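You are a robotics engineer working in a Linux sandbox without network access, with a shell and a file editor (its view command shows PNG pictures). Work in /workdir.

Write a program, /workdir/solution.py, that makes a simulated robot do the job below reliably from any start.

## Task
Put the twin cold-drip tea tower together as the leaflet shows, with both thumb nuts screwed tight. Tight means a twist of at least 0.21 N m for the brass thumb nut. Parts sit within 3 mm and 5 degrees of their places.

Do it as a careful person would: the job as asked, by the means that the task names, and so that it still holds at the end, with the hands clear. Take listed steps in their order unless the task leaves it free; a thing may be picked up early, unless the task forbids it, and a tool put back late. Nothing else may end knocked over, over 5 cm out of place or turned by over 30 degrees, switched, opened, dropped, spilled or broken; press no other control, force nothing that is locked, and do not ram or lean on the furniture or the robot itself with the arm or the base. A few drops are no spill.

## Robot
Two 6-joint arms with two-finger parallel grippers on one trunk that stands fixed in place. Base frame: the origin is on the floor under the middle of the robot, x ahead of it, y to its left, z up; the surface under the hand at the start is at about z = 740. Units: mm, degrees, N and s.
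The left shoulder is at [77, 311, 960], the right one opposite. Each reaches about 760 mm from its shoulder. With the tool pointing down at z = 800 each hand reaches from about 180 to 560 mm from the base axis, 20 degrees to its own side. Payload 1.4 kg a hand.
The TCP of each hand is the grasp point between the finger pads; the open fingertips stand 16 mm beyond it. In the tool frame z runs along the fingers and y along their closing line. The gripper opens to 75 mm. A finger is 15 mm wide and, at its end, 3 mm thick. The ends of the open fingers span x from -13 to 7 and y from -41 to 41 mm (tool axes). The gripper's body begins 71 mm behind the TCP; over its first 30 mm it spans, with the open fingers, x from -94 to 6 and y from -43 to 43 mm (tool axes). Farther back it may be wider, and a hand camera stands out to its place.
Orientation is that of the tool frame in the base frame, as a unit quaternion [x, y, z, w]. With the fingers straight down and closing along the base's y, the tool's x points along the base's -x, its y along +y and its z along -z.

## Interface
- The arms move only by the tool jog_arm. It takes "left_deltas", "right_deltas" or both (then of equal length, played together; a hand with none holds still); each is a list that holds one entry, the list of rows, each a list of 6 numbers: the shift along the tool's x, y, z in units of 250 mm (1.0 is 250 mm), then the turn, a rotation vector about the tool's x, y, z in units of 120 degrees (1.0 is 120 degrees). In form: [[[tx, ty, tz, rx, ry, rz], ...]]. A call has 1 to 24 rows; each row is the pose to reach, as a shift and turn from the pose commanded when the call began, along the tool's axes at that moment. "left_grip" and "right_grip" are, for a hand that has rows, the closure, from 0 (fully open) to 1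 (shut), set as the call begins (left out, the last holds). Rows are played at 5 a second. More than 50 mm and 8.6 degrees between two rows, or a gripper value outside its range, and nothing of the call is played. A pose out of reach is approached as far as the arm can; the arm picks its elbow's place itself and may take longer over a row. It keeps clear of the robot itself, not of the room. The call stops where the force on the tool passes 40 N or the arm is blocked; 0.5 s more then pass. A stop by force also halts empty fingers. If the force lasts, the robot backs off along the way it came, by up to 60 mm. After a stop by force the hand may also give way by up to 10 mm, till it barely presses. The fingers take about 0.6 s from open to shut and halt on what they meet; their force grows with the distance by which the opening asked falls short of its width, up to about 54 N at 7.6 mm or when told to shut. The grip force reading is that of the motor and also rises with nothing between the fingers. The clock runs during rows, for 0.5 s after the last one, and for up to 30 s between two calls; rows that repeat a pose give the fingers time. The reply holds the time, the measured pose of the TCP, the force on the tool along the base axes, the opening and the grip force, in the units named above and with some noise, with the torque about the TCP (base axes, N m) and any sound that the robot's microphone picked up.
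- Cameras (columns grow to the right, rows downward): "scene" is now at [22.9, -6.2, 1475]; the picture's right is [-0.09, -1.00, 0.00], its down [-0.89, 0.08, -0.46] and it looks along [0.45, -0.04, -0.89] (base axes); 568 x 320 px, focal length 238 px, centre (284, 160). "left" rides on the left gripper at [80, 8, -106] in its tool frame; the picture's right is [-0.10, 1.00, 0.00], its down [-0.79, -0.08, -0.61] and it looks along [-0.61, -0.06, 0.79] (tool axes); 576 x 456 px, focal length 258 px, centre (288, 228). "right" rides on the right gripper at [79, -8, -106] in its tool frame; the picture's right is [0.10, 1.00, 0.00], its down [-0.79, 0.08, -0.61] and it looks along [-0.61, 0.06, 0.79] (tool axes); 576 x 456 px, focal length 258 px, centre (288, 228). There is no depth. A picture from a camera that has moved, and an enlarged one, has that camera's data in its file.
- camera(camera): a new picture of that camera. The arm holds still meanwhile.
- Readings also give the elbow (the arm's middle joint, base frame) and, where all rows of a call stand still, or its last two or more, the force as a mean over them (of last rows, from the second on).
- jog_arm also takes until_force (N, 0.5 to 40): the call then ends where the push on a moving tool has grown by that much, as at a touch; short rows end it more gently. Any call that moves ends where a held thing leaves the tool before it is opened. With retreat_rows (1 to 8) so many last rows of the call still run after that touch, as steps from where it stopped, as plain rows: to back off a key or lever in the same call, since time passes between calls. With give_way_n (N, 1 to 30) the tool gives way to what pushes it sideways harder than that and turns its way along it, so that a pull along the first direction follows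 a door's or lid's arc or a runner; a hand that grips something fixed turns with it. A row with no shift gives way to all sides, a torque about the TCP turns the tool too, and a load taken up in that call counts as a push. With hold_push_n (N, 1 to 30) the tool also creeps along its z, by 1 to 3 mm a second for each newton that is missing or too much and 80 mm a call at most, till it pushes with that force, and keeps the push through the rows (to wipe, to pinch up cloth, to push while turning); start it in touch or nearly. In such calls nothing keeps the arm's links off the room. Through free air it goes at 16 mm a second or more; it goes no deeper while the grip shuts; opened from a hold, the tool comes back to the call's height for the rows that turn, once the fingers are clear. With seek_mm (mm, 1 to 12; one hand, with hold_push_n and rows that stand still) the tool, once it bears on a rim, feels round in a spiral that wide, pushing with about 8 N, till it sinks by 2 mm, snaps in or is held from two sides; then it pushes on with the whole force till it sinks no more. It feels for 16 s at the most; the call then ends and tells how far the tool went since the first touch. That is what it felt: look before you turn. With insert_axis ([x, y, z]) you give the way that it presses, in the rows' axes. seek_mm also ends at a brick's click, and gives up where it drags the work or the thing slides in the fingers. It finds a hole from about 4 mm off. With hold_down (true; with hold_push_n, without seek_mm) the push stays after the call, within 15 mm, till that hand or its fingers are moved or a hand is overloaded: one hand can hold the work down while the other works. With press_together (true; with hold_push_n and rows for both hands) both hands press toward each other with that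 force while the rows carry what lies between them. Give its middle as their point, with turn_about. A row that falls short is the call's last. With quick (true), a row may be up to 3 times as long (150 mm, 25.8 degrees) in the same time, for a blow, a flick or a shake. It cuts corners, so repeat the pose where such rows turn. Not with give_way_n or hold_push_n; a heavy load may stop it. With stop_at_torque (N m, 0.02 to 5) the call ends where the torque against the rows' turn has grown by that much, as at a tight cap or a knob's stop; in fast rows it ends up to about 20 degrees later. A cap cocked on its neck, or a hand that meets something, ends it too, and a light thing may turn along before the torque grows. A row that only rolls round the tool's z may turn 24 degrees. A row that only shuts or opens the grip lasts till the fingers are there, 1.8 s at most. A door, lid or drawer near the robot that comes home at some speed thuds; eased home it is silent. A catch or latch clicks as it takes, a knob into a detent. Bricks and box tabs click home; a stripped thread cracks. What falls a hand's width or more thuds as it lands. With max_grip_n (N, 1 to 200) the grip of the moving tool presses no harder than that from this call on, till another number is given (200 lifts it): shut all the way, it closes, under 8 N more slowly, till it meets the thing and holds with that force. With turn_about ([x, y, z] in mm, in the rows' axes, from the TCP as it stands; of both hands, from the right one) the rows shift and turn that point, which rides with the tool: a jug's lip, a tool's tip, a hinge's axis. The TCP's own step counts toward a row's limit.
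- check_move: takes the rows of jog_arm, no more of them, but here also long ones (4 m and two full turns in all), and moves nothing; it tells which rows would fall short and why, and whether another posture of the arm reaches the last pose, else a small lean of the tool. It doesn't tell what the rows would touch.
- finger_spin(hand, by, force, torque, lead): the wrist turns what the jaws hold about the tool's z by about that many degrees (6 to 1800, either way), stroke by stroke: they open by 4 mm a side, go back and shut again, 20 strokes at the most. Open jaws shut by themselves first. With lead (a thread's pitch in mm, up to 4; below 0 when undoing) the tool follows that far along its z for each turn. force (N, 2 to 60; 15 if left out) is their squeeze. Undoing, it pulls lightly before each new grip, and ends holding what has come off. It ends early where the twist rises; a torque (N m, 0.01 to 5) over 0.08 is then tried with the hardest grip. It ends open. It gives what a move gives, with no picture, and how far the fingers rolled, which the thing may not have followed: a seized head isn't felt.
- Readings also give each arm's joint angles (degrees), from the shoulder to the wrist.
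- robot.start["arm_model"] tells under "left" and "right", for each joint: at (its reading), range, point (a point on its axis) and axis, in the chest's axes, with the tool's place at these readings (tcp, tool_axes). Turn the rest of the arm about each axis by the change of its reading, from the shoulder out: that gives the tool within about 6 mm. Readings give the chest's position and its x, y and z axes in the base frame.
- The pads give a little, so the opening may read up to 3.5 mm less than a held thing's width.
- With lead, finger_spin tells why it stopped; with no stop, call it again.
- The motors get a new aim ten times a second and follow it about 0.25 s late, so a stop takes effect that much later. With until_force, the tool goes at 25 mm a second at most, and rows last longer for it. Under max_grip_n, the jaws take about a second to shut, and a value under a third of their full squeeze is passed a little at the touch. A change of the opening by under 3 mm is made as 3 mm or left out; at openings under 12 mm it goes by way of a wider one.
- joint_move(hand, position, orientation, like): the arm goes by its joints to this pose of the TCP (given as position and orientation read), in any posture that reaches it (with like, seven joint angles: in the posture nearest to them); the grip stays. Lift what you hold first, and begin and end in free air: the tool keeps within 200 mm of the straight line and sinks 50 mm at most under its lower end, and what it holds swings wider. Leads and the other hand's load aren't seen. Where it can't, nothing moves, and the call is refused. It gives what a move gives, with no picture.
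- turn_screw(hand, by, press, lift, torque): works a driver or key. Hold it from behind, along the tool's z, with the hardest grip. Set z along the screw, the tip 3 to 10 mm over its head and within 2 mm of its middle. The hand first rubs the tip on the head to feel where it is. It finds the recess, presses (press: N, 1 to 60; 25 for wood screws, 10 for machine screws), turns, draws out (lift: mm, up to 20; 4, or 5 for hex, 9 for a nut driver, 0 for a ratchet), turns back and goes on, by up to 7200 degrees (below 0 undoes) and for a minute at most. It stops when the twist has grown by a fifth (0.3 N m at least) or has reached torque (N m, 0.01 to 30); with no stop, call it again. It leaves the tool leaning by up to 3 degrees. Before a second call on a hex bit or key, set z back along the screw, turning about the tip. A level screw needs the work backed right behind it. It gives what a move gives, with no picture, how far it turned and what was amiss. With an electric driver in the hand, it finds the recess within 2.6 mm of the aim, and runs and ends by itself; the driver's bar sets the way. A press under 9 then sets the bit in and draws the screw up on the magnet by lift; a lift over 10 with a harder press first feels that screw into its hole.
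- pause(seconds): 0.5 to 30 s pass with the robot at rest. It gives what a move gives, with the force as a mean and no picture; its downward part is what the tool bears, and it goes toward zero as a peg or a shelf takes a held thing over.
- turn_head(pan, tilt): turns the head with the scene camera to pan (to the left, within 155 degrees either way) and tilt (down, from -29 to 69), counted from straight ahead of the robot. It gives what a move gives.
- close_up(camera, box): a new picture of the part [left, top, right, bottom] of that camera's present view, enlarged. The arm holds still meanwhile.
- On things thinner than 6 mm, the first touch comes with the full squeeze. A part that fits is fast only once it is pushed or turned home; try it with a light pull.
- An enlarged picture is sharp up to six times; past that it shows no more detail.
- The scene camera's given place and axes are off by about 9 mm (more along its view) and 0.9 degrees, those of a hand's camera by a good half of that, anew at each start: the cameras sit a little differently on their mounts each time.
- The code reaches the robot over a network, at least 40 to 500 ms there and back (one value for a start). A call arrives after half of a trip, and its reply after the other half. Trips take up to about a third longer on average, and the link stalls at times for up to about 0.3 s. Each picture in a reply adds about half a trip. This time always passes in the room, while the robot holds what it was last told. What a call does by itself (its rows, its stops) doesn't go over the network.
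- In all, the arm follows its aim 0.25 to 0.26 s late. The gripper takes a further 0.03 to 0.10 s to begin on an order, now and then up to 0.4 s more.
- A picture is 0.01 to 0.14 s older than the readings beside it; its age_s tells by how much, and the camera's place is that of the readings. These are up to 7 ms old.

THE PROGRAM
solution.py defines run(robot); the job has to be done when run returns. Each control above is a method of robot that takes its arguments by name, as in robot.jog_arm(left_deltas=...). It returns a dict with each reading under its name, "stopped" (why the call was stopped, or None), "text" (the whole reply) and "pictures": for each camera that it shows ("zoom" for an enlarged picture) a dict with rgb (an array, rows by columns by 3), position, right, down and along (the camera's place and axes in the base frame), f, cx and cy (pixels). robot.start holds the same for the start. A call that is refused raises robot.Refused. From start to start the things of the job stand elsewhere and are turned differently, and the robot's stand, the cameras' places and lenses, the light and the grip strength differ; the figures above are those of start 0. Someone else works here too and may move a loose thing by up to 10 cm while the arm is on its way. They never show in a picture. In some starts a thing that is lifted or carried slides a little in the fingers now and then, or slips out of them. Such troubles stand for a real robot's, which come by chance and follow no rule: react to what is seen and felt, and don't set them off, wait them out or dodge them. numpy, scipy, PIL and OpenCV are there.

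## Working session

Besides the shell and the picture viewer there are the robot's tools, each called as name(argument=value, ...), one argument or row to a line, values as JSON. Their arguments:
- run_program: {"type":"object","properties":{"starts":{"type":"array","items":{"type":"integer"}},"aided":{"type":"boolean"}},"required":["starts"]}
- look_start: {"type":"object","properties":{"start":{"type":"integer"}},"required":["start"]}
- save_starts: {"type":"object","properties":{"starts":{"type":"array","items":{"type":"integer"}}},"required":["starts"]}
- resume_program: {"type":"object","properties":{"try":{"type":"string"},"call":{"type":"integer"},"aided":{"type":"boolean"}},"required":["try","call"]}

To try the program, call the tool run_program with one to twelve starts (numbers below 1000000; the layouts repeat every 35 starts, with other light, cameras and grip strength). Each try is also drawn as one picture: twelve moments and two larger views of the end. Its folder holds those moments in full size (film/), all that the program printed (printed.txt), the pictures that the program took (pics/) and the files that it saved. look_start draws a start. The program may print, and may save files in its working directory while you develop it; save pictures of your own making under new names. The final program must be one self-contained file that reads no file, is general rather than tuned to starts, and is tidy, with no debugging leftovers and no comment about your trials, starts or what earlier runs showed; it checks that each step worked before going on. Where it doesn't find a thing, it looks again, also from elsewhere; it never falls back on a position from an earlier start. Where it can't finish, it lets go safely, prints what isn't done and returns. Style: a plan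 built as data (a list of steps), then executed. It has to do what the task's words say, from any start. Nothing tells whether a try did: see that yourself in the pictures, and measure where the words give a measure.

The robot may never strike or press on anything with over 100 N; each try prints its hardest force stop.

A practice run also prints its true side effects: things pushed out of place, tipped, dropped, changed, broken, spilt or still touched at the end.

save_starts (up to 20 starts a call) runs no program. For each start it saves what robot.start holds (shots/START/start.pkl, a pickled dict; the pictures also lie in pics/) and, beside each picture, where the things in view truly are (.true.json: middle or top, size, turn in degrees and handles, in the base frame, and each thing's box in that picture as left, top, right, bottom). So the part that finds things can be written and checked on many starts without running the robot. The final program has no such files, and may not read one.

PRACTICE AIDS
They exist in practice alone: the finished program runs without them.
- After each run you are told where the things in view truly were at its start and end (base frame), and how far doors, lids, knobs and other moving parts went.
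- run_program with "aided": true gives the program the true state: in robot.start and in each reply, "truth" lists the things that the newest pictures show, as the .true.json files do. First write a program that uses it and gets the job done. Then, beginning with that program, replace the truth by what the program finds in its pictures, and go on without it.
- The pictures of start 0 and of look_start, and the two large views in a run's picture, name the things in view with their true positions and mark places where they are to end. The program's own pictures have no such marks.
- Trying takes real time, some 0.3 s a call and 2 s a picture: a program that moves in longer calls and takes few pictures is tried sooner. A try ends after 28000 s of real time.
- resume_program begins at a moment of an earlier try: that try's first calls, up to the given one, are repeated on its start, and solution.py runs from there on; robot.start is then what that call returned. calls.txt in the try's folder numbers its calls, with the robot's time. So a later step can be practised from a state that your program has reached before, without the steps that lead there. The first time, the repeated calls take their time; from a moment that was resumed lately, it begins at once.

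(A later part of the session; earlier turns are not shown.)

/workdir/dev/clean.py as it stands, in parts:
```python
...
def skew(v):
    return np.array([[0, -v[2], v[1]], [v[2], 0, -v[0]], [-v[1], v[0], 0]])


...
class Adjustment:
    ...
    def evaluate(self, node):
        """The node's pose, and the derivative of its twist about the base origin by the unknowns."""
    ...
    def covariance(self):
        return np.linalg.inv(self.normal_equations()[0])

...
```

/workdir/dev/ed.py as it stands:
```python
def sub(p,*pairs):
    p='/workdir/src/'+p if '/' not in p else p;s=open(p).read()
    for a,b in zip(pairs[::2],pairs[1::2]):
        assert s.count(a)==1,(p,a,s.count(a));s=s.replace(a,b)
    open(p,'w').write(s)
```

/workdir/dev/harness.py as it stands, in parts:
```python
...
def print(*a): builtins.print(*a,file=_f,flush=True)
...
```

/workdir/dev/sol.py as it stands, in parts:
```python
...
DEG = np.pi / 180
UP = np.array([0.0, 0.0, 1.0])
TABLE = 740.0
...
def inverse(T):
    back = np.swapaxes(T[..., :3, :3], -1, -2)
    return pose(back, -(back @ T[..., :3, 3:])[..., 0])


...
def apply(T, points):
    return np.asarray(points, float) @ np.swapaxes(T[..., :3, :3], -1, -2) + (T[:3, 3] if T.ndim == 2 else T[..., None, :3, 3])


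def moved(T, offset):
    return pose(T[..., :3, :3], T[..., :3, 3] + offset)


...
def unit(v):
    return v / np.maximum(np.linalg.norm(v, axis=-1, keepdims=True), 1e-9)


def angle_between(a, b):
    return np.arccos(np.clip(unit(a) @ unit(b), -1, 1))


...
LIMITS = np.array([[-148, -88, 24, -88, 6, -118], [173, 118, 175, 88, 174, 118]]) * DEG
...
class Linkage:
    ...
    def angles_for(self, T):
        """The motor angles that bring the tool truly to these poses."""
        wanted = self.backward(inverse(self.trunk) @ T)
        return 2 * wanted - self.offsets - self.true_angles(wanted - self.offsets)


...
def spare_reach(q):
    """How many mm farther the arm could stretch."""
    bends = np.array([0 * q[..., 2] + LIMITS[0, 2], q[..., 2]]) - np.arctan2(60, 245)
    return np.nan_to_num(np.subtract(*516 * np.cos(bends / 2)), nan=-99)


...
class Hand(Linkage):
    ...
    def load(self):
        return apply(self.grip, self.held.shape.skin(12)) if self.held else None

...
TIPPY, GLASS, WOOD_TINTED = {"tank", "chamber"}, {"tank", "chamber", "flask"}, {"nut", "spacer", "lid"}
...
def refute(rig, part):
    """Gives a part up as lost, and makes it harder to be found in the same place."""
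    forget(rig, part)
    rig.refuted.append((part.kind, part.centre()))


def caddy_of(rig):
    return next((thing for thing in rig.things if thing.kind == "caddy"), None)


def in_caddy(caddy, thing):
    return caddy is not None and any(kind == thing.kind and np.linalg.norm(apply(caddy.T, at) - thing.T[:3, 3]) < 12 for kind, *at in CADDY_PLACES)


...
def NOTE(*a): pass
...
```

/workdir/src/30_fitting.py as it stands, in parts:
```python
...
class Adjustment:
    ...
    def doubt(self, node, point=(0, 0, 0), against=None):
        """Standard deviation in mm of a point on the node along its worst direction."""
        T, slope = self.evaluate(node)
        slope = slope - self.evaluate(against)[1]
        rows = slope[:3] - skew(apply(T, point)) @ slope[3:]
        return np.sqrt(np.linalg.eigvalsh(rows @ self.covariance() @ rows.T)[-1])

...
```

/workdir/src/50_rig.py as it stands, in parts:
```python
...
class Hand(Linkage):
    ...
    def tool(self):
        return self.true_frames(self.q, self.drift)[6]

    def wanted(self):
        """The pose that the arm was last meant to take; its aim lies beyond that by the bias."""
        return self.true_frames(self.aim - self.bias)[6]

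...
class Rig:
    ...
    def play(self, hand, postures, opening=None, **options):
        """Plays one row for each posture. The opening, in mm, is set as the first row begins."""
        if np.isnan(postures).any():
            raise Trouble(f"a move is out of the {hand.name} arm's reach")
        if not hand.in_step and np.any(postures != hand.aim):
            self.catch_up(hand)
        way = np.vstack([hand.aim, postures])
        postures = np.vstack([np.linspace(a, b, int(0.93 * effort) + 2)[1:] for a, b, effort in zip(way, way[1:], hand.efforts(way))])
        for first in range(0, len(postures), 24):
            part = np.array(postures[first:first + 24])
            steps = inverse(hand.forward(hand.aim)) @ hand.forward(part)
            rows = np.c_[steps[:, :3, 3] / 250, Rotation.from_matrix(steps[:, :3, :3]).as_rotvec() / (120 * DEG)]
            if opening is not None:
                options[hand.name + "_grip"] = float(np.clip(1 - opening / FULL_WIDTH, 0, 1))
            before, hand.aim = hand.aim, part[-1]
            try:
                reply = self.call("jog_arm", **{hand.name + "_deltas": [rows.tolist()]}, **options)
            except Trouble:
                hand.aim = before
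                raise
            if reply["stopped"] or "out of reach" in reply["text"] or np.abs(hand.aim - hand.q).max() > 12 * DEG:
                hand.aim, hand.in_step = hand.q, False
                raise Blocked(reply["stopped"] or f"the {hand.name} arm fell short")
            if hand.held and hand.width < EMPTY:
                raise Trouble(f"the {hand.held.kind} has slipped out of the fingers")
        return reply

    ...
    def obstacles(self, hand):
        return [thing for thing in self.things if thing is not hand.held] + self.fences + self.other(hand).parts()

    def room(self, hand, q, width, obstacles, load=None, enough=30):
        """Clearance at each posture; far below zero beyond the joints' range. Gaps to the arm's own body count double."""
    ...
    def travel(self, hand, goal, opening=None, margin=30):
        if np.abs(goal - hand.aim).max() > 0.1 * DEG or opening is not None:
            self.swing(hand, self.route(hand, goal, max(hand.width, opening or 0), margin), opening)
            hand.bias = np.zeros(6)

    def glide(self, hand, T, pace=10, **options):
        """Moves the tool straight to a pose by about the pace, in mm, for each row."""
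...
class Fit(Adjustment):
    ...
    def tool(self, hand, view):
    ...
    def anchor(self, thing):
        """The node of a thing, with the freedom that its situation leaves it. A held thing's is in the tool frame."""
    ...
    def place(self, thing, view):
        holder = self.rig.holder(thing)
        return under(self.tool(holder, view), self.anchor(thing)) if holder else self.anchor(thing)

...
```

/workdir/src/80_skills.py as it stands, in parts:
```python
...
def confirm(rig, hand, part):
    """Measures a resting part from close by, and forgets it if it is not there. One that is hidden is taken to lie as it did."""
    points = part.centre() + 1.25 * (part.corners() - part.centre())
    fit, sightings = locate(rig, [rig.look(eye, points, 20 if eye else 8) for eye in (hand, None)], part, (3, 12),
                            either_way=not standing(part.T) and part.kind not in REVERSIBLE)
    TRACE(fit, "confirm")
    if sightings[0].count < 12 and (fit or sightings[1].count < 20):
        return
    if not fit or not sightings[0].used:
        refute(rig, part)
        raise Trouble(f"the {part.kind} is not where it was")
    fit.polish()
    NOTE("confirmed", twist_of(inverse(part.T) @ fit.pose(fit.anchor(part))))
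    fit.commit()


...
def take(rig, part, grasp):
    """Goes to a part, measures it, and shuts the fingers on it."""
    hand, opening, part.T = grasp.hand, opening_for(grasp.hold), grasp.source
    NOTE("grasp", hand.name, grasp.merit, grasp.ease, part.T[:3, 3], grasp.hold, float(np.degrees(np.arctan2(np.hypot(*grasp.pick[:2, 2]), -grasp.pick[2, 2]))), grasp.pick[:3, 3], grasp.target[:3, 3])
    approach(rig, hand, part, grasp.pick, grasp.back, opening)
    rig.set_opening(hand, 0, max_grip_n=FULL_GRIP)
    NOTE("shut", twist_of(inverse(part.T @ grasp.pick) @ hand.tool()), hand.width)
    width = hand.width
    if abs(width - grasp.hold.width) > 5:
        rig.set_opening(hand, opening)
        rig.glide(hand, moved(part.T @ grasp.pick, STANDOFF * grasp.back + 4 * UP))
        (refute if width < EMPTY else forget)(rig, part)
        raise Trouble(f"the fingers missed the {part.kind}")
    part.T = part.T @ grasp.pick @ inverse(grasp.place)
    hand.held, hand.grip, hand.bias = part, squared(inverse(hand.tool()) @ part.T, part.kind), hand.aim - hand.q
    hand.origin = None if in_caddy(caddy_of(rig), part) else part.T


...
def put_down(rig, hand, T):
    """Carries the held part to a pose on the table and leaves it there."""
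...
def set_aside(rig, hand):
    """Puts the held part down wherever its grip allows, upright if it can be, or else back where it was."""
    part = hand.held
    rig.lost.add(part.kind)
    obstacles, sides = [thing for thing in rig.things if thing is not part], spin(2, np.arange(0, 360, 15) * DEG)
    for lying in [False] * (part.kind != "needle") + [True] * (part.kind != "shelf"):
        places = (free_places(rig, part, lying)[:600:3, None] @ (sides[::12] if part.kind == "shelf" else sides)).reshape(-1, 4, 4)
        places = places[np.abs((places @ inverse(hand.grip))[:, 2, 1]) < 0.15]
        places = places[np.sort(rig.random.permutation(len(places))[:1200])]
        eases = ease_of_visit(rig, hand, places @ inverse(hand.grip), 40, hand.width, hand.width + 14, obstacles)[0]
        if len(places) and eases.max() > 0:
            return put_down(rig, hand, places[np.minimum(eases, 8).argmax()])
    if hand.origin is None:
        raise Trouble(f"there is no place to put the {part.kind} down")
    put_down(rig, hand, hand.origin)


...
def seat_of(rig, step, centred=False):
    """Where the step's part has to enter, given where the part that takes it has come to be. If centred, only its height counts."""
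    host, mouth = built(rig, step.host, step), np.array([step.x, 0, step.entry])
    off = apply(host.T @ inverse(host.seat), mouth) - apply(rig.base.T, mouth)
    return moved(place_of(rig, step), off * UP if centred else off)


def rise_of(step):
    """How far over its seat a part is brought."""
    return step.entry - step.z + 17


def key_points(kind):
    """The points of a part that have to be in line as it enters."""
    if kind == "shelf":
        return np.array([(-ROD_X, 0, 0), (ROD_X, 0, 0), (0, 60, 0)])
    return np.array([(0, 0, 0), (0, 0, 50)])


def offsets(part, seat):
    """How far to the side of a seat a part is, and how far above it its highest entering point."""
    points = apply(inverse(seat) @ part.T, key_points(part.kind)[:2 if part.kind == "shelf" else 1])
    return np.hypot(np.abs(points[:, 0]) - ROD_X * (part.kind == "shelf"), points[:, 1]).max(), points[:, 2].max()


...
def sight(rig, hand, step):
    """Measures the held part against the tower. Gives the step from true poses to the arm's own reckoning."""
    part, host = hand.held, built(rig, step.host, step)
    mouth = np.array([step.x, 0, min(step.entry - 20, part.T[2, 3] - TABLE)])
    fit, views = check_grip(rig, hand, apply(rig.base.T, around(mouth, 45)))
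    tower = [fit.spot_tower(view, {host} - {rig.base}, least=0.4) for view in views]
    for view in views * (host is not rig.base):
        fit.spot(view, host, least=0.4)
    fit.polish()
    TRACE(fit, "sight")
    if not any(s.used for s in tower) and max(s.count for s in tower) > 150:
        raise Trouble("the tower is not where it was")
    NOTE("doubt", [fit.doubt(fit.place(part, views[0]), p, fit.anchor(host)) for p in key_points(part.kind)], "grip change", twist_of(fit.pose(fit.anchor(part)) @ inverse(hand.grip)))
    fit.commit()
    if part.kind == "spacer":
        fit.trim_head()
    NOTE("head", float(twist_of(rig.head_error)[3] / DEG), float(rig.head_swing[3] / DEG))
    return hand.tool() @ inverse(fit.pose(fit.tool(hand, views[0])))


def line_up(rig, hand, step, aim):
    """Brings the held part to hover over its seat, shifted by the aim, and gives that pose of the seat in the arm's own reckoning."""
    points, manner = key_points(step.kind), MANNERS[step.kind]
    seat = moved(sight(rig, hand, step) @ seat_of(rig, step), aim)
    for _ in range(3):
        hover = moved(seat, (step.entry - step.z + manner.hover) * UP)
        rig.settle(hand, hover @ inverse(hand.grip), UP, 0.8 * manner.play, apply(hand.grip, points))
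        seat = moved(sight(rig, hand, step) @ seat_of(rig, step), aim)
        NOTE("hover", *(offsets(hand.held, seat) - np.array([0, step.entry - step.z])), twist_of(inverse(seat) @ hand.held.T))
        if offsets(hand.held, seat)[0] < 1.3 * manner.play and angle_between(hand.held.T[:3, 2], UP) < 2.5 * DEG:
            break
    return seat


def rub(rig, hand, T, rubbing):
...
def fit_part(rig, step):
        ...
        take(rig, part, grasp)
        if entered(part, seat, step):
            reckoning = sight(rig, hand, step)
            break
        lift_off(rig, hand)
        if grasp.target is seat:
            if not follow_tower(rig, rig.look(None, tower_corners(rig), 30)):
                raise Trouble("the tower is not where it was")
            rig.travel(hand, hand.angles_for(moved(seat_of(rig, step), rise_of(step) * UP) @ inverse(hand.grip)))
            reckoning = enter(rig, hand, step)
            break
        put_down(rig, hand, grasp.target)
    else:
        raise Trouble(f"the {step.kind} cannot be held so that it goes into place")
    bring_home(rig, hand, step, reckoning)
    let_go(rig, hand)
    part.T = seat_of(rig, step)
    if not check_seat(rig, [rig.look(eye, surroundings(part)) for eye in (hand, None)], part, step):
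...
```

```bash
cd /workdir; python3 - <<'E'
import pickle,glob
s=pickle.load(open(sorted(glob.glob('shots/*/start.pkl'))[0],'rb'))
m=s['arm_model']['left']
print(m.keys() if isinstance(m,dict) else type(m))
for j in (m['joints'] if 'joints' in m else m): print(j['range'] if isinstance(j,dict) else j)
E
sed -n '70,117p' src/40_arm.py; cat src/70_grasps.py | sed -n '1,215p'; grep -h -A6 "confirm nu:" runs/03[3-9]_*/out.txt runs/04*/out.txt | grep "confirm nu\|shut" | awk '/confirm/{c=$3} /shut/{if($NF>20&&$NF<33)print c}' | sed 's/nu://' | sort -n | head -12 | tr '\n' ' '
```

```text
dict_keys(['at', 'range', 'point', 'axis', 'slides', 'tcp', 'tool_axes'])
at
range
point
axis
slides
tcp
tool_axes

    def true_frames(self, q, drift=0):
        return self.trunk @ self.frames(self.true_angles(q, drift))

    def angles_for(self, T):
        """The motor angles that bring the tool truly to these poses."""
        wanted = self.backward(inverse(self.trunk) @ T)
        return 2 * wanted - self.offsets - self.true_angles(wanted - self.offsets)


def leeway(q):
    """Degrees to the nearest joint limit; less where the wrist comes close to the shoulder's upright axis."""
    upper, fore, last = np.moveaxis(np.cumsum(q[..., 1:4], -1), -1, 0)
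    out = 20 + 264 * np.sin(upper) + 245 * np.sin(fore) - 60 * np.cos(fore) + 74 * np.sin(last)
    return np.nan_to_num(np.minimum(np.minimum(q - LIMITS[0], LIMITS[1] - q).min(-1) / DEG, (out - 70) / 3), nan=-99)


def spare_reach(q):
    """How many mm farther the arm could stretch."""
    bends = np.array([0 * q[..., 2] + LIMITS[0, 2], q[..., 2]]) - np.arctan2(60, 245)
    return np.nan_to_num(np.subtract(*516 * np.cos(bends / 2)), nan=-99)


def finger_shape(side):
    """A finger in the tool frame with the gripper shut. Sections are (z, least x, most x, thickness)."""
    sections = [(16, -9, 6, 3), (-10, -24, 5, 7), (-36, -53, 5, 16), (-54, -94, 5, 25), (-68, -94, 5, 25)]
    shape = Shape()
    for pair in zip(sections, sections[1:]):
        shape.hull(np.array([(x, side * y, z) for z, x0, x1, thick in pair for x in (x0, x1) for y in (0, thick)], float))
    return shape


def hand_shape(side):
    """The gripper's body and motor, the camera's stalk and the camera."""
    shape = Shape().box((-94, 6), (-43, 43), (-90, -68)).box((-92, -16), (-29, 29), (-165, -90))
    shape.box((-16, 72), (-12, 12), (-130, -118))
    return shape.hull(np.array([(x, side * y, z) for x, z in ((80, -104), (99, -124), (84, -138), (64, -118)) for y in (-12, 22)], float))


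LINK_SHAPES = {
    1: Shape().box((-40, 40), (-45, 45), (-30, 300)),
    2: Shape().box((-35, 270), (-42, 42), (20, 98)),
    3: Shape().box((-30, 105), (-35, 35), (-35, 75)),
    4: Shape().box((-35, 40), (-32, 32), (-32, 32)),
}
DECK = Thing(Shape().box((-200, 166), (-402, 402), (850, 892)), np.eye(4))
TRUNK = Thing(Shape().box((-200, 161), (-434, 434), (788, 892)).box((-40, 40), (-40, 40), (890, 1440))
              .box((10, 110), (250, 350), (890, 1000)).box((10, 110), (-350, -250), (890, 1000)), np.eye(4))


# ---------------------------------------------------------------------------- choosing grasps

class Hold(NamedTuple):
    height: float     # of the grasp point on the part
    width: float      # of the part there
    depth: float      # how far beyond the TCP the grasp point lies on the fingers


class Manner(NamedTuple):
    """How a kind of part is handled."""
    holds: tuple      # best first
    lift: float       # how far the part is raised straight up from where it rests
    play: float       # how far off its lower end may be as it enters
    hover: float = 5  # how far over the mouth it is lined up


MANNERS = {
    "spacer": Manner((Hold(86, 24, 0), Hold(72, 24, 0), Hold(76, 24, 10)), 50, 1.2),
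    "flask": Manner((Hold(40, 58, 3),), 40, 0.9),
    "shelf": Manner((Hold(9, 56, 6), Hold(14, 56, 6)), 40, 0.7, 9),
    "chamber": Manner((Hold(60, 46, 0), Hold(46, 46, 0)), 45, 1.5),
    "filter": Manner((Hold(61, 13, 5), Hold(60, 13, 13)), 40, 0.8),
    "nut": Manner((Hold(13.5, 30, 6), Hold(11, 30, 9)), 40, 0.6),
    "tank": Manner((Hold(76, 56, 0), Hold(58, 56, 0)), 45, 1.5),
    "lid": Manner((Hold(18.5, 57, 6),), 40, 0.9),
    "needle": Manner((Hold(90.5, 18, 6), Hold(87, 18, 12)), 105, 1.0),
}
SHELF_HOLDS = (-121, -60, -30, 0, 30, 50, 65, 80, 90)
SWEEP = Shape().box((-95, 60), (-50, 50), (-170, 16))
REVERSIBLE = ("spacer", "nut", "shelf")
STANDOFF = 70.0
STROKE_STEP = 7.2     # degrees between the tool poses of a stroke around a nut


class Grasp(NamedTuple):
    merit: float
    ease: float
    hand: Hand
    hold: Hold
    source: np.ndarray    # the part's pose where it is taken
    pick: np.ndarray      # the tool's pose on the part there, in the part's frame
    back: np.ndarray      # the direction from which the hand comes
    target: np.ndarray    # the part's pose where it is left
    place: np.ndarray     # the tool's pose on the part there


def opening_for(hold):
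    return min(FULL_WIDTH, hold.width + 20)


def leaning(hold, pitch):
    """The tool's pose on a part with the fingers closing across it, leaning by the pitch."""
    return shift(0, 0, hold.height) @ spin(1, np.pi - pitch * DEG) @ shift(0, 0, -hold.depth)


@functools.cache
def tool_poses(hand, kind, hold):
    """Rows of tool poses on a part, which differ within a row by a symmetry of the part, and the merit of each row."""
    flat = kind == "shelf"
    xs, pitches = np.array(list(itertools.product(SHELF_HOLDS if flat else [0], range(-40, 65, 4) if flat else range(-170, 190, 10)))).T
    rows, skin = moved(leaning(hold, pitches), np.outer(xs, (1, 0, 0))), hand.body.skin(15)
    merits = -2 * MANNERS[kind].holds.index(hold) - 3 * (pitches < 0) - np.abs(pitches - 35) / 30 - 0.12 * np.abs(xs)
    free = clearance(apply(rows, skin), np.zeros(len(skin)), [Thing(SHAPES[kind], np.eye(4))], 30) > 6
    return spin(2, np.arange(0, 360, 180 if flat else 15) * DEG) @ rows[free, None], merits[free]


def ease(rig, hand, tools, stops, obstacles):
    """How comfortably the hand works around each tool pose; not above zero where it cannot.

    A stop is an offset from the poses, the opening there, and the least room that it needs."""
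    score, stances = np.full(len(tools), 12.0), [hand.angles_for(moved(tools, offset)) for offset, _, _ in stops]
    for q in stances:
        score = np.min([score, leeway(q) - 2, spare_reach(q) / 3.5], 0)
    for q, (_, opening, least) in zip(stances, stops):
        alive = np.flatnonzero(score > 0)
        room = rig.room(hand, q[alive], opening, obstacles + rig.trestle, enough=14) - least
        score[alive] = np.minimum(score[alive], room if least > 0 else np.where(room > 0, 12, room))
    return score


def ease_of_leaving(rig, hand, tools, opening, obstacles):
    """Ease of the free hand's way to or from the tool poses, along its fingers or from above, and that way."""
    ways = np.array([-tools[:, :3, 2], 0 * tools[:, :3, 2] + UP])
    scores = np.array([ease(rig, hand, tools, [(share * STANDOFF * way + 4 * UP, opening, 2) for share in (0.25, 0.6, 1)], obstacles)
                       for way in ways]) - [[0], [0.5]]
    return scores.max(0), ways[scores.argmax(0), np.arange(len(tools))]


def ease_of_visit(rig, hand, tools, rise, width, opening, obstacles):
    """Ease of taking or leaving a part at the tool poses and of carrying it over the rise, and the free hand's way."""
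    stops = [(0 * UP, opening, -1), (7 * UP, opening, 2)] + [(z * UP, width, 2) for z in np.linspace(rise, 0, int(rise / 35) + 1, False)]
    score, ways = ease(rig, hand, tools, stops, obstacles), np.zeros((len(tools), 3))
    alive = np.flatnonzero(score > 0)
    if len(alive):
        leaving, ways[alive] = ease_of_leaving(rig, hand, tools[alive], opening, obstacles)
        score[alive] = np.minimum(score[alive], leaving)
    return score, ways


class Site:
    """A pose at which a part is taken or left, with the ease of every hand's every hold there."""

    def __init__(self, rig, part, T, rise, taking=True, partners=()):
        """With partners, only the rows of tool poses that serve at one of those sites are tried."""
        self.kind, self.T, self.eases, self.ways = part.kind, T, {}, {}
        obstacles = [thing for thing in rig.things if thing is not part]
        for key in itertools.product(rig.hands, MANNERS[part.kind].holds):
            hand, hold = key
            tools = T @ tool_poses(hand, part.kind, hold)[0]
            failures = np.sum([(np.abs(tools - failed) < (0.3, 0.3, 0.3, 20)).all((-1, -2)) for failed in rig.barred], 0)
            tried = (np.abs(tools[..., 2, 1]) < (0.6 if part.kind == "shelf" else 0.26)) & (failures < 2)
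            if partners:
                tried &= np.max([partner.eases[key].max(1) for partner in partners], 0)[:, None] > 0
            self.eases[key], self.ways[key] = np.zeros(tried.shape), np.zeros(tried.shape + (3,))
            if tried.any():
                opening = opening_for(hold) if taking else hold.width + 12
                eases, ways = ease_of_visit(rig, hand, tools[tried], rise, hold.width, opening, obstacles)
                eyes = (moved(tools[tried], STANDOFF * ways) @ hand.mount)[:, :3, 3]
                blind = hidden(eyes, apply(T, hold.height * UP), planes_of(obstacles + [DECK])) & taking
                self.eases[key][tried], self.ways[key][tried] = np.where(blind, eases / 6, eases), ways

    def scope(self):
        """The sum of all eases."""
        return sum(np.maximum(eases, 0).sum() for eases in self.eases.values())


def best_grasp(rig, source, target):
    """The best way to take a part at one site and leave it at another, or None. A rig that has had to retry varies its choice."""
    found = []
    for (hand, hold), picks in source.eases.items():
        places, (holds, merits) = target.eases[hand, hold], tool_poses(hand, source.kind, hold)
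        worst = np.minimum(picks[:, :, None], places[:, None])
        if worst.max() > 0:
            starts, ends = hand.angles_for(source.T @ holds)[:, :, None], hand.angles_for(target.T @ holds)[:, None]
            pairs = 2 * worst - 3 * np.maximum(5 - worst, 0) + 0.3 * (picks[:, :, None] + places[:, None]) + merits[:, None, None]
            pairs -= np.abs(starts - ends).max(-1) + 1.5 * np.abs(ends[..., 4] - np.pi / 2)
            pairs += rig.variety * rig.random.normal(size=(len(pairs), 1, pairs.shape[2]))
            row, i, j = np.unravel_index(np.where(worst > 0, pairs, -np.inf).argmax(), pairs.shape)
            found.append(Grasp(pairs[row, i, j], worst[row, i, j], hand, hold, source.T, holds[row, i],
                               source.ways[hand, hold][row, i], target.T, holds[row, j]))
    return max(found, key=lambda grasp: grasp.merit, default=None)


def frames_of(part):
    """The poses by which a resting part may be reckoned: either end up if both are alike, and with y level if it lies."""
    frames = [part.T]
    if part.kind in REVERSIBLE:
        frames.append(part.T @ moved(spin(1, np.pi), 2 * part.shape.centre()))
        frames = [T for T in frames if T[2, 2] > -0.5]
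    return [T if part.kind == "shelf" or standing(T) else T @ spin(2, np.arctan2(T[2, 1], T[2, 0])) for T in frames]


def free_places(rig, part, lying=False):
    """Poses in which a part can be left on bare table, the roomiest and handiest first."""
    poses = [T for T in resting_poses(part.kind, lying)[::5 if part.kind == "shelf" or lying else 1] if (abs(T[2, 2]) < 0.3) == lying]
    spots = np.array(list(itertools.product(range(220, 600, 25), range(-475, 500, 25), [0])), float)
    poses = moved(np.array(poses)[:, None], spots).reshape(-1, 4, 4)
    poses[:, 2, 3] -= apply(poses, np.vstack(part.shape.corners))[..., 2].min(1) - TABLE
    skin = apply(poses, part.shape.skin(20))
    room = np.minimum(rig.map.bare_around(skin).min(1) + 12, clearance(skin, np.zeros(skin.shape[1]), [t for t in rig.things if t is not part], 70))
    merits = room - 0.15 * np.hypot(poses[:, 0, 3] - 390, np.abs(poses[:, 1, 3]) - 170)
    return poses[[k for k in np.argsort(-merits) if room[k] > 18]]


class Option(NamedTuple):
    merit: float
    ease: float
    part: Thing
    grasp: Grasp


def halts(rig, part, site, goal):
    """Options for moving a part to a handier place on the table. Those that leave the goal out of reach have no ease."""
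    options = []
    for lying in [False] * (part.kind != "needle") + [True] * (part.kind == "needle" or part.kind in TOPPLES and not standing(site.T)):
        places = free_places(rig, part, lying)
        axes = places[:, :3, 0] * places[:, :1, 0] if part.kind == "shelf" else places[:, :3, 2]
        for T in places[distinct(np.c_[places[:, :3, 3], 350 * axes], 110, 45)]:
            halt = Site(rig, part, T, MANNERS[part.kind].lift, True, [site, goal])
            legs = best_grasp(rig, site, halt), best_grasp(rig, halt, goal)
            if all(legs):
                options.append(Option(min(leg.merit for leg in legs) - 6, min(leg.ease for leg in legs), part, legs[0]))
                if options[-1].ease > 6 or sum(option.ease > 0 for option in options) > 7:
                    return options
            elif legs[0] and legs[0].ease > 2 and np.linalg.norm(T[:3, 3] - site.T[:3, 3]) > 60:
                options.append(Option(legs[0].merit - 100 - 0.1 * np.hypot(T[0, 3] - 400, T[1, 3]), 0, part, legs[0]))
    return options


def plan_transfer(rig, parts, seat, rise):
    """The best option for taking one of the parts to the seat, or else to a handier place on the table, or None."""
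    sites = [(part, Site(rig, part, T, MANNERS[part.kind].lift)) for part in parts for T in frames_of(part)]
    grasps = [(part, best_grasp(rig, site, Site(rig, part, seat, rise, False, [site]))) for part, site in sites]
    options = [Option(grasp.merit, grasp.ease, part, grasp) for part, grasp in grasps if grasp]
    for part, site in sorted(sites, key=lambda entry: -entry[1].scope()):
        if site.scope() and all(option.ease <= (6 if part.kind == "shelf" else 3.5) for option in options):
            options += halts(rig, part, site, Site(rig, part, seat, rise, False))
    return max(options, key=lambda option: option.merit, default=None)


def best_of(found):
    """The rest of the entry that begins with the highest merit, or None."""
    return max(found, key=lambda entry: entry[0])[1:] if found else None


def hook_poses(out):
    """Tool poses that put the shut fingertips into a hole at the origin, and how steeply each would ride out of it in a pull."""
    swing, lean, roll = np.array(list(itertools.product(range(-90, 91, 30), range(0, 41, 8), range(0, 360, 20)))).T * DEG
    tools = spin(2, swing) @ spin(1, np.pi + lean) @ spin(2, roll) @ shift(3, 0, -9)
    tips = apply(tools, np.vstack([finger_shape(side).skin(2) for side in SIDES]))
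    fitting = (np.hypot(tips[..., 0], tips[..., 1]) * (tips[..., 2] < 0)).max(1) < 11
    return tools[fitting], (out @ tools[fitting, :3, :3] @ [(0, -0.5), (0, 0), (-1, -0.87)]).max(1)

0.79/153 0.86/104 0.88/111 0.88/131 0.88/156 0.89/117 0.89/158 0.89/98 0.90/107 0.90/143 0.90/155 0.90/155 
```

```bash
cd /workdir; python3 - <<'E'
import pickle,glob
s=pickle.load(open(sorted(glob.glob('shots/*/start.pkl'))[0],'rb'))
print(s['arm_model']['left']['range'])
E
for k in sp li; do grep -h -A6 "confirm $k:" runs/03[3-9]_*/out.txt runs/04*/out.txt | grep "confirm $k\|shut" | awk '/confirm/{c=$3} /shut/{if($NF>20&&$NF<60)print c}' | sed "s/$k://" | sort -n | head -12 | tr '\n' ' '; echo; done; grep -n "doubt\|covariance" src/*.py | cut -c1-140; cat build.py; sed -n 215,295p src/70_grasps.py
```

```text
[[-148.0, 173.0], [-88.0, 118.0], [0.0, 0.0], [2.0, 175.0], [-88.0, 88.0], [2.0, 178.0], [-118.0, 118.0]]
0.74/123 0.74/151 0.75/149 0.75/150 0.75/151 0.75/151 0.76/145 0.77/146 0.77/149 0.77/165 0.77/166 0.78/149 
0.68/89 0.77/122 0.80/116 0.80/125 0.80/45 0.80/64 0.81/123 0.84/108 0.84/117 0.84/138 0.84/36 0.84/43 
src/30_fitting.py:204:    def covariance(self):
src/30_fitting.py:207:    def doubt(self, node, point=(0, 0, 0), against=None):
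src/30_fitting.py:212:        return np.sqrt(np.linalg.eigvalsh(rows @ self.covariance() @ rows.T)[-1])
src/30_fitting.py:219:        covariance, relative = self.covariance(), self.relative_slope(s)
src/30_fitting.py:224:        variances, axes = np.linalg.eigh(metric @ covariance @ metric.T)
src/30_fitting.py:228:        modes = covariance @ metric.T @ axes / sigmas
src/50_rig.py:352:                about, T, doubts = np.eye(4), holder.grip, spread((reach, 0.7, reach), (0.25 * reach, 1.2 * reach, 0.25 * 
src/50_rig.py:354:                doubts = spread((reach, reach, 0), (0, 0, reach / 3))
src/50_rig.py:357:                about, doubts = T, spread(reach / 3, reach / (10 if thing.kind == "shelf" else 3))
src/50_rig.py:359:                    doubts = spread((0.2, 0.2, reach / 2), 0)
src/50_rig.py:361:                doubts = spread((reach, reach, min(reach, 5)), (min(reach, 5), min(reach / 2, 3), reach / 2))
src/50_rig.py:363:                doubts = spread((reach, reach, 0), (0, 0, reach / 2))
src/50_rig.py:365:                doubts = spread((reach, reach, min(reach, 3) if thing.kind in ("tank", "chamber") else 0.5), (0.7, 0.7, 0)
src/50_rig.py:367:                doubts = spread((reach, reach, min(reach, 2.5)), 1.5 * reach)
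src/50_rig.py:368:            self.anchors[thing] = Node(self.node(about, doubts, parent), inverse(about) @ T)
src/50_rig.py:399:        """Takes over what the estimate tells of the head's swing about the base, and leaves that much less doubt of it.""
src/50_rig.py:402:        rig.head_swing = rig.head_swing * max(self.covariance()[k, k] ** 0.25, 0.06 * DEG / np.linalg.norm(rig.head_swing[
src/80_skills.py:238:    NOTE("doubt", [fit.doubt(fit.place(part, views[0]), p, fit.anchor(host)) for p in key_points(part.kind)], "grip cha
import glob,sys,re
src=''.join(open(f).read() for f in sorted(glob.glob('/workdir/src/*.py')))
clean=''.join(l for l in src.splitlines(True) if not re.match(r'\s*(NOTE|TRACE|KEEP_VIEW)\(',l))
open('/workdir/dev/clean.py','w').write(clean)
open('/workdir/dev/sol.py','w').write(src+'\ndef NOTE(*a): pass\ndef KEEP_VIEW(*a): pass\ndef FORCE(h): pass\nMOMENT=FORCE\ndef TRACE(t,n):\n    if isinstance(t,Thing): t.note=n\n')
if sys.argv[1:]==['final']: open('/workdir/solution.py','w').write(clean)
elif len(sys.argv)>1: open('/workdir/solution.py','w').write(src+''.join('\n\n'+open(f).read() for f in sys.argv[1:]))


def plan_drag(rig, shelf):
    """A hand, its pose in a hole of a shelf, its way there, the pull that draws the shelf out, and the shelf's slide, or None."""
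    others, out = [thing for thing in rig.things if thing is not shelf], unit(shelf.T[:3, 1] * (1, 1, 0) * shelf.T[0, 1])
    (hooks, ramps), skin, found = hook_poses(out), shelf.shape.skin(15), []
    for hand, arm, length in itertools.product(rig.hands, np.outer(SIDES, SEAT_X * shelf.T[:3, 0]), (32, 46, 60)):
        tools, pull, pivot = moved(hooks, shelf.centre() + arm + 6 * UP), length * out, shelf.centre() - 2 * arm
        turns = np.linspace(0.3, 1, 3) * np.arctan2(np.cross(arm, pull - 5 * out)[2], 3 * SEAT_X ** 2)
        slides = shift(*pivot) @ spin(2, turns) @ shift(*-pivot)
        if clearance(apply(slides @ shelf.T, skin), np.zeros(len(skin)), others, 20).min() > 4:
            eases, ways = ease_of_leaving(rig, hand, tools, 0, rig.things)
            eases = np.minimum(eases, ease(rig, hand, tools, [(0 * UP, 0, 0), (6 * UP, 0, 3), (pull / 2, 0, 0), (pull + 30 * UP, 0, 3)], others))
            merits = eases - 12 * np.maximum(ramps, 0.2) + 0.15 * length - 0.3 * arm[0] + rig.variety * rig.random.normal(size=len(eases))
            found += [(merits[k], hand, tools[k], ways[k], pull, slides[-1]) for k in np.flatnonzero(eases > 0)]
            NOTE("drag", hand.name, arm, length, int((eases > 0).sum()), len(eases), *[v[np.where(eases > 0, merits, -99).argmax()] for v in (eases, ramps, merits)])
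    return best_of(found)


def best_push(rig, part, through, push):
    """A hand, the pose of its shut fingers behind a part, its way there and the move that makes a push through a point, or None."""
    swing, lean, roll = np.array(list(itertools.product(range(0, 360, 30), range(0, 61, 15), range(0, 360, 30)))).T * DEG
    turns = spin(2, swing) @ spin(1, np.pi + lean) @ spin(2, roll - swing) @ shift(1.5, 0, -15)
    others, skin, way, found = [t for t in rig.things if t is not part], apply(part.T, part.shape.skin(4)), unit(push), []
    for hand, level in itertools.product(rig.hands, (0.45, 0.75)):
        tip = np.r_[through[:2], TABLE + level * min(skin[:, 2].max() - TABLE, 56)]
        met = (skin[:, 2] > tip[2] - 3) & (np.abs((skin - tip) @ np.cross(UP, way)) < 10)
        tools, move = moved(turns, tip + (((skin[met] - tip) @ way).min(initial=0) - 12) * way), push + 8 * way
        eases = np.minimum(ease(rig, hand, tools, [(0 * UP, 0, 2)], rig.things),
                           ease(rig, hand, tools, [(move / 2, 0, 2), (move, 0, 2), (move + 25 * UP, 0, 2)], others))
        good = eases > 0
        if good.any():
            leaving, ways = ease_of_leaving(rig, hand, tools[good], 0, rig.things)
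            merits = np.minimum(eases[good], leaving) - 3 * lean[good] - 5 * level + 0.3 * rig.variety * rig.random.normal(size=len(ways))
            found += [(merits[k], hand, tools[good][k], ways[k], move) for k in np.flatnonzero(leaving > 0)]
    return best_of(found)


def plan_nudge(rig, part):
    """Like plan_drag, for a push along or across a part after which it can be taken. A push along its side turns it."""
    others, skin, T = [t for t in rig.things if t is not part], part.shape.skin(12), frames_of(part)[0]
    across = unit(T[:3, 1] * (1, 1, 0))
    along, (length, width) = np.cross(UP, across), np.ptp(apply(T, skin) @ np.transpose([np.cross(UP, across), across]), axis=0)
    pushes = [(part.centre(), side * size * way, 0) for way in (across, along) for side in SIDES for size in (35, 90, 150)]
    pushes += [(part.centre() + 0.38 * (flank * width * across - side * length * along), side * 35 * along, side * flank * 45 * DEG)
               for side, flank in itertools.product(SIDES, SIDES)]
    found, shares = [], np.linspace(0, 1, 8)
    for through, push, turn in pushes:
        slides = pose(at=through + np.outer(shares, push)) @ spin(2, shares * turn) @ shift(*-through)
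        points = apply(slides @ T, skin)
        rooms = clearance(points, np.zeros(len(skin)), others, 20)
        if rooms.min() > min(rooms[0], 5) - 6 and rig.map.inside(points).min() > 40:
            end = slides[-1] @ T
            if part.kind == "shelf" and not standing(T):
                end = moved(spin(2, heading(end)), (*end[:2, 3], TABLE))
            scope = Site(rig, part, end, MANNERS[part.kind].lift).scope()
            plan = scope > 0 and best_push(rig, part, through, push)
            NOTE("nudge", push, turn, float(scope), bool(plan))
            if plan:
                found.append((np.log(min(scope, 200)) - np.linalg.norm(push) / 100 + 0.1 * rig.variety * rig.random.normal(), *plan, end @ inverse(T)))
    return best_of(found)


def plan_stroke(rig, nut, opening):
    """The hand and the tool poses of the longest clockwise stroke around a nut, and the way to its first pose."""
    obstacles, found = [thing for thing in rig.things if thing is not nut], []
    for hand, pitch in itertools.product(rig.hands, range(30, 100, 10)):
        tools = rig.base.T @ nut.seat @ spin(2, np.arange(0, -360, -STROKE_STEP) * DEG) @ leaning(MANNERS["nut"].holds[0], pitch)
        eases, q = ease(rig, hand, tools, [(0 * UP, opening, 0), (8 * UP, opening, 2)], obstacles), hand.angles_for(tools)
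        good = (eases > 3) & (np.abs(q - np.roll(q, 1, 0)).max(1) < 15 * DEG)
        if good.any():
            leaving, ways = ease_of_leaving(rig, hand, moved(tools, 6 * UP), opening, obstacles)
            onward = (np.arange(len(tools))[:, None] + np.arange(20)) % len(tools)
            runs = np.cumprod(good[onward], 1) * (leaving > 1)[:, None]
            merits = (runs * (1.4 + 0.03 * eases[onward])).sum(1) - abs(pitch - 50) / 12 + rig.variety * rig.random.normal()
            first = merits.argmax()
            found.append((merits[first], hand, tools[onward[first][runs[first] > 0]], ways[first]))
    found = [entry for entry in found if len(entry[2]) > 4]
    if not found:
        raise Trouble("no hand can turn the nut")
    return best_of(found)
```

```bash
cd /workdir; grep -h " hover " runs/03[4-9]_*/out.txt runs/04*/out.txt | awk '{print int($3)}' | sort -n | uniq -c | tr '\n' ';'; cat dev/x1.py; python3 - <<'E'
import sys
sys.path[:0]=['dev']
from ed import sub
sub('50_rig.py',
"""        way = np.vstack([hand.aim, postures])
""","""        way = np.vstack([hand.aim, np.clip(postures, LIMITS[0] + 1e-3, LIMITS[1] - 1e-3)])
""")
sub('80_skills.py',
"""    hand.origin = None if in_caddy(caddy_of(rig), part) else part.T
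""","""    hand.origin = None if in_caddy(caddy_of(rig), part) else hand.tool()
""",
'''    """Puts the held part down wherever its grip allows, upright if it can be, or else back where it was."""''',
'''    """Puts the held part down wherever its grip allows, upright if it can be, or else as it hangs where it was taken."""''',
"""    put_down(rig, hand, hand.origin)
""","""    T = hand.origin @ hand.grip
    put_down(rig, hand, moved(T, max(TABLE - apply(T, np.vstack(part.shape.corners))[:, 2].min(), 0) * UP))
""",
"""    if not fit or not sightings[0].used:
        refute(rig, part)""","""    if not fit or not sightings[0].used or part.kind in rig.lost & WOOD_TINTED and sightings[0].quality < 0.66 + 0.05 * (part.kind == "nut"):
        refute(rig, part)""",
'''def line_up(rig, hand, step, aim):''',
'''def carry_over(rig, hand, step):
    """Brings the held part over its seat. A shelf is brought higher if it can be, as its far end may droop."""
    rises = rise_of(step) + np.array([30, 20, 10, 0]) * (step.kind == "shelf")
    goals = hand.angles_for(moved(seat_of(rig, step), np.outer(rises, UP)) @ inverse(hand.grip))
    roomy = (rig.room(hand, goals, hand.width, rig.obstacles(hand), hand.load()) > 10) & (spare_reach(goals) > 5)
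    rig.travel(hand, goals[roomy.argmax() if roomy.any() else -1])


def sheer_off(rig, hand, hover):
    """Frees a held part that has run against something from the side, and brings it over its hovering pose from higher up."""
    hand.bias, away = np.zeros(6), unit((hand.held.T[:3, 3] - hover[:3, 3]) * (1, 1, 0))
    rig.glide(hand, moved(hand.tool(), 12 * away), 5)
    rig.glide(hand, moved(hand.wanted(), 35 * UP), 6)
    rig.glide(hand, moved(hover, 25 * UP) @ inverse(hand.grip), 6)


def line_up(rig, hand, step, aim):''',
"""angle_between(hand.held.T[:3, 2], UP) < 2.5 * DEG:
            break
    return seat""","""angle_between(hand.held.T[:3, 2], UP) < 2.5 * DEG:
            break
        if offsets(hand.held, seat)[0] > 12:
            sheer_off(rig, hand, hover)
    return seat""",
"""            rig.travel(hand, hand.angles_for(moved(seat_of(rig, step), rise_of(step) * UP) @ inverse(hand.grip)))
""","""            carry_over(rig, hand, step)
""",
"""    NOTE("doubt", [fit.doubt(fit.place(part, views[0]), p, fit.anchor(host)) for p in key_points(part.kind)], "grip change",""","""    NOTE("grip change",""")
E
sed -n 200,216p src/30_fitting.py; grep -n "origin" src/*.py | cut -c1-150; ls runs/042_start452/ck*
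```

```text
    833 0;    651 1;    194 2;     54 3;     12 4;      1 5;      1 8;      1 13;      1 20;      2 23;      2 24;      1 26;      3 29;      1 30;      3 31;      3 32;LAST=16
    def solve(self, rounds=2):
        for _ in range(rounds):
            self.x, self.cache = self.x + np.linalg.solve(*self.normal_equations()), {}

    def covariance(self):
        return np.linalg.inv(self.normal_equations()[0])

    def doubt(self, node, point=(0, 0, 0), against=None):
        """Standard deviation in mm of a point on the node along its worst direction."""
        T, slope = self.evaluate(node)
        slope = slope - self.evaluate(against)[1]
        rows = slope[:3] - skew(apply(T, point)) @ slope[3:]
        return np.sqrt(np.linalg.eigvalsh(rows @ self.covariance() @ rows.T)[-1])

    def search(self, s, again=True):
        """Estimates, within what is not yet known, at which the outline meets the edges best."""
        before = self.x
src/30_fitting.py:142:        """The node's pose, and the derivative of its twist about the base origin by the unknowns."""
src/30_fitting.py:162:        """Pixels of the sighting's points and their derivatives by a twist about the base origin."""
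src/50_rig.py:31:        self.held, self.grip, self.origin = None, None, None
src/60_survey.py:94:    """The ways in which a thing may rest on the table with its middle over the origin."""
src/70_grasps.py:209:    """Tool poses that put the shut fingertips into a hole at the origin, and how steeply each would ride out of it in a pull."""
src/80_skills.py:89:    hand.origin = None if in_caddy(caddy_of(rig), part) else hand.tool()
src/80_skills.py:123:    if hand.held.kind != "needle" or hand.origin is not None:
src/80_skills.py:168:    if hand.origin is None:
src/80_skills.py:170:    T = hand.origin @ hand.grip
runs/042_start452/ck_0063.pkl
runs/042_start452/ck_0084.pkl
runs/042_start452/ck_0123.pkl
runs/042_start452/ck_0164.pkl
runs/042_start452/ck_0191.pkl
runs/042_start452/ck_0237.pkl
```

```bash
cd /workdir; python3 - <<'E'
import sys
sys.path[:0]=['dev']
from ed import sub
sub('80_skills.py','0.66 + 0.05 * (part.kind == "nut"):','0.66:','if offsets(hand.held, seat)[0] > 12:','if offsets(hand.held, seat)[0] > 8:')
sub('30_fitting.py','''    def doubt(self, node, point=(0, 0, 0), against=None):
        """Standard deviation in mm of a point on the node along its worst direction."""
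        T, slope = self.evaluate(node)
        slope = slope - self.evaluate(against)[1]
        rows = slope[:3] - skew(apply(T, point)) @ slope[3:]
        return np.sqrt(np.linalg.eigvalsh(rows @ self.covariance() @ rows.T)[-1])

''','')
E
grep -n "skew" src/*.py | cut -c1-120; echo "LAST=7" > dev/x1.py; grep -n "LAST" dev/harness.py; echo /workdir/runs/042_start452/ck_0237.pkl > dev/resume.txt; python3 build.py dev/harness.py dev/x1.py; python3 dev/undef.py dev/clean.py | head -3
```

```text
src/10_geometry.py:92:def skew(v):
src/30_fitting.py:151:                slope[:, node.columns] += np.vstack([before @ node.basis[:3] + skew(T[:3, 3]) @ tu
91:        for k in range(extra.get('step',0),LAST):
101:LAST=len(PLAN);BUDGET=6500
unused angles in steps
unused frames in points
unused local in clearance
```

resume_program(
  try="042_start452",
  call=237,
)

```text
start 452: the program ran to its end; ended at 597 s after 66 calls; force stops 0; side effects: none; picture: runs/043_start452/film.png
truly, at the start (base frame, mm): slate tower base middle [465.0, -83.0, 872.0], turned -88.0 degrees; walnut shelf middle [291.0, 259.0, 758.0], turned -94.0 degrees; walnut shelf middle [381.0, 252.0, 758.0], turned -94.0 degrees; bamboo spacer middle [525.0, 327.0, 798.0], turned -108.0 degrees; bamboo spacer middle [488.0, 213.0, 798.0], turned -108.0 degrees; glass flask middle [330.0, -289.0, 779.0], turned 89.0 degrees; amber leaf chamber middle [614.0, -237.0, 776.0], turned -36.0 degrees; steel filter middle [609.0, -97.0, 774.0], turned -103.0 degrees; blue water tank middle [317.0, -181.0, 786.0], turned 111.0 degrees; walnut lid middle [309.0, -414.0, 749.0], turned -171.0 degrees; bamboo spacer middle [507.0, 270.0, 798.0], turned -108.0 degrees; bamboo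 spacer middle [470.0, 156.0, 798.0], turned -108.0 degrees; glass flask middle [367.0, -608.0, 779.0], turned -96.0 degrees; amber leaf chamber middle [426.0, -473.0, 776.0], turned 141.0 degrees; steel filter middle [324.0, -81.0, 774.0], turned -126.0 degrees; blue water tank middle [615.0, -447.0, 786.0], turned -33.0 degrees
truly, at the end (base frame, mm): slate tower base middle [465.0, -83.0, 872.0], turned -88.0 degrees; walnut shelf middle [464.0, -83.0, 868.0], turned -89.0 degrees; walnut shelf middle [381.0, 252.0, 758.0], turned -94.0 degrees; bamboo spacer middle [525.0, 327.0, 798.0], turned -108.0 degrees; bamboo spacer middle [461.0, 30.0, 812.0], turned -148.0 degrees; glass flask middle [467.0, -128.0, 796.0], turned 137.0 degrees; amber leaf chamber middle [614.0, -237.0, 776.0], turned -36.0 degrees; steel filter middle [322.0, 33.0, 774.0], turned -28.0 degrees; blue water tank middle [317.0, -181.0, 786.0], turned 111.0 degrees; walnut lid middle [309.0, -414.0, 749.0], turned -171.0 degrees; drip needle middle [545.0, 194.0, 790.0], turned -108.0 degrees; bamboo spacer middle [507.0, 270.0, 798.0], turned -108.0 degrees; bamboo spacer middle [467.0, -195.0, 812.0], turned -103.0 degrees; glass flask middle [464.0, -39.0, 796.0], turned 23.0 degrees; amber leaf chamber middle [426.0, -473.0, 776.0], turned 141.0 degrees; steel filter middle [324.0, -81.0, 774.0], turned -126.0 degrees
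```

```bash
cd /workdir; grep -v "locate\| head \|flipped" runs/043_start452/out.txt | cut -c1-150 | tail -22; cat > dev/x2.py <<'E'
LAST=7
def carry_over(rig, hand, step):
    rig.travel(hand, hand.angles_for(moved(seat_of(rig, step), rise_of(step) * UP) @ inverse(hand.grip)))
E
python3 build.py dev/harness.py dev/x2.py
```

```text
  #276 grip change [-2.33 -0.66 0.99 -0.16 2.98 0.13]
  #284 sight sh:0.96/202 TW:0.87/255 | sh:0.98/92 TW:0.96/177
  #284 grip change [0.07 -0.02 0.14 -0.19 0.04 -0.01]
  #284 hover 0.75 8.02 [-0.08 -0.04 149.49 -0.02 -0.27 0.36]
  #285 lower 135.00 139.50 height 135.64 [-0.36 -0.06 135.61 -0.34 -0.02 0.26] [2 -0.6 0.4]
  #287 sight sh:0.94/203 TW:0.87/278 | sh:0.97/100 TW:0.94/155
  #287 grip change [0.1 -0.25 0.06 -0.04 0.22 -0.05]
  #287 entered? [0.67 135.6] 142.00
  #287 home? 0.67 135.60
  #288 lower 120.60 129.60 height 126.09 [0.33 -0.26 125.8 -0.51 -0.15 0.3] [-0.2 0.3 -0.3]
  #289 lower 70.60 79.60 height 77.29 [1.18 -1.76 77.22 -0.77 0.03 0.38] [0.4 0 -0.3]
  #290 lower 20.60 29.60 height 26.65 [1.18 -2.19 26.5 -0.67 -0.08 0.42] [-0.9 -0.3 -0.8]
  #291 lower 0 3.50 height 5.43 [1.56 -2.51 5.29 -0.68 -0.08 0.42] [-0.4 1.4 0.6]
  #293 lower 0 3.50 height 1.01 [1.22 -1.33 0.85 -0.17 -0.08 0.33] [-0.7 0 -2.2]
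  #295 sight sh:0.94/194 TW:0.85/488 | sh:0.96/101 TW:0.93/268
  #295 grip change [0.08 -0.1 -0.04 0.03 0.05 0.05]
  #295 home? 0.68 1.31
  #300 seated TW:0.94/146 sh:0.93/225 | TW:0.86/487 sh:0.94/227
  #300 seated 0.95 0.45 [0.16 0.74 0.42 -0.01 0.02 -0.1]
CK done 6 [#300 t588 real590 cpu10 221MB]
FINISHED
END [#303 t596 real595 cpu10 221MB]
```

resume_program(
  try="042_start452",
  call=237,
)

```text
start 452: the program ran to its end; ended at 661 s after 99 calls; force stops 0; side effects: none; picture: runs/044_start452/film.png
truly, at the start (base frame, mm): slate tower base middle [465.0, -83.0, 872.0], turned -88.0 degrees; walnut shelf middle [291.0, 259.0, 758.0], turned -94.0 degrees; walnut shelf middle [381.0, 252.0, 758.0], turned -94.0 degrees; bamboo spacer middle [525.0, 327.0, 798.0], turned -108.0 degrees; bamboo spacer middle [488.0, 213.0, 798.0], turned -108.0 degrees; glass flask middle [330.0, -289.0, 779.0], turned 89.0 degrees; amber leaf chamber middle [614.0, -237.0, 776.0], turned -36.0 degrees; steel filter middle [609.0, -97.0, 774.0], turned -103.0 degrees; blue water tank middle [317.0, -181.0, 786.0], turned 111.0 degrees; walnut lid middle [309.0, -414.0, 749.0], turned -171.0 degrees; bamboo spacer middle [507.0, 270.0, 798.0], turned -108.0 degrees; bamboo spacer middle [470.0, 156.0, 798.0], turned -108.0 degrees; glass flask middle [367.0, -608.0, 779.0], turned -96.0 degrees; amber leaf chamber middle [426.0, -473.0, 776.0], turned 141.0 degrees; steel filter middle [324.0, -81.0, 774.0], turned -126.0 degrees; blue water tank middle [615.0, -447.0, 786.0], turned -33.0 degrees
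truly, at the end (base frame, mm): slate tower base middle [465.0, -83.0, 872.0], turned -88.0 degrees; walnut shelf middle [287.0, 259.0, 758.0], turned -94.0 degrees; walnut shelf middle [464.0, -83.0, 868.0], turned -88.0 degrees; bamboo spacer middle [525.0, 327.0, 798.0], turned -108.0 degrees; bamboo spacer middle [461.0, 29.0, 812.0], turned -148.0 degrees; glass flask middle [467.0, -128.0, 796.0], turned 137.0 degrees; amber leaf chamber middle [614.0, -237.0, 776.0], turned -36.0 degrees; steel filter middle [322.0, 33.0, 774.0], turned -28.0 degrees; blue water tank middle [317.0, -181.0, 786.0], turned 111.0 degrees; walnut lid middle [309.0, -414.0, 749.0], turned -171.0 degrees; drip needle middle [545.0, 194.0, 790.0], turned -108.0 degrees; bamboo spacer middle [507.0, 270.0, 798.0], turned -108.0 degrees; bamboo spacer middle [467.0, -195.0, 812.0], turned -103.0 degrees; glass flask middle [464.0, -39.0, 796.0], turned 23.0 degrees; amber leaf chamber middle [426.0, -473.0, 776.0], turned 141.0 degrees; steel filter middle [324.0, -81.0, 774.0], turned -126.0 degrees
```

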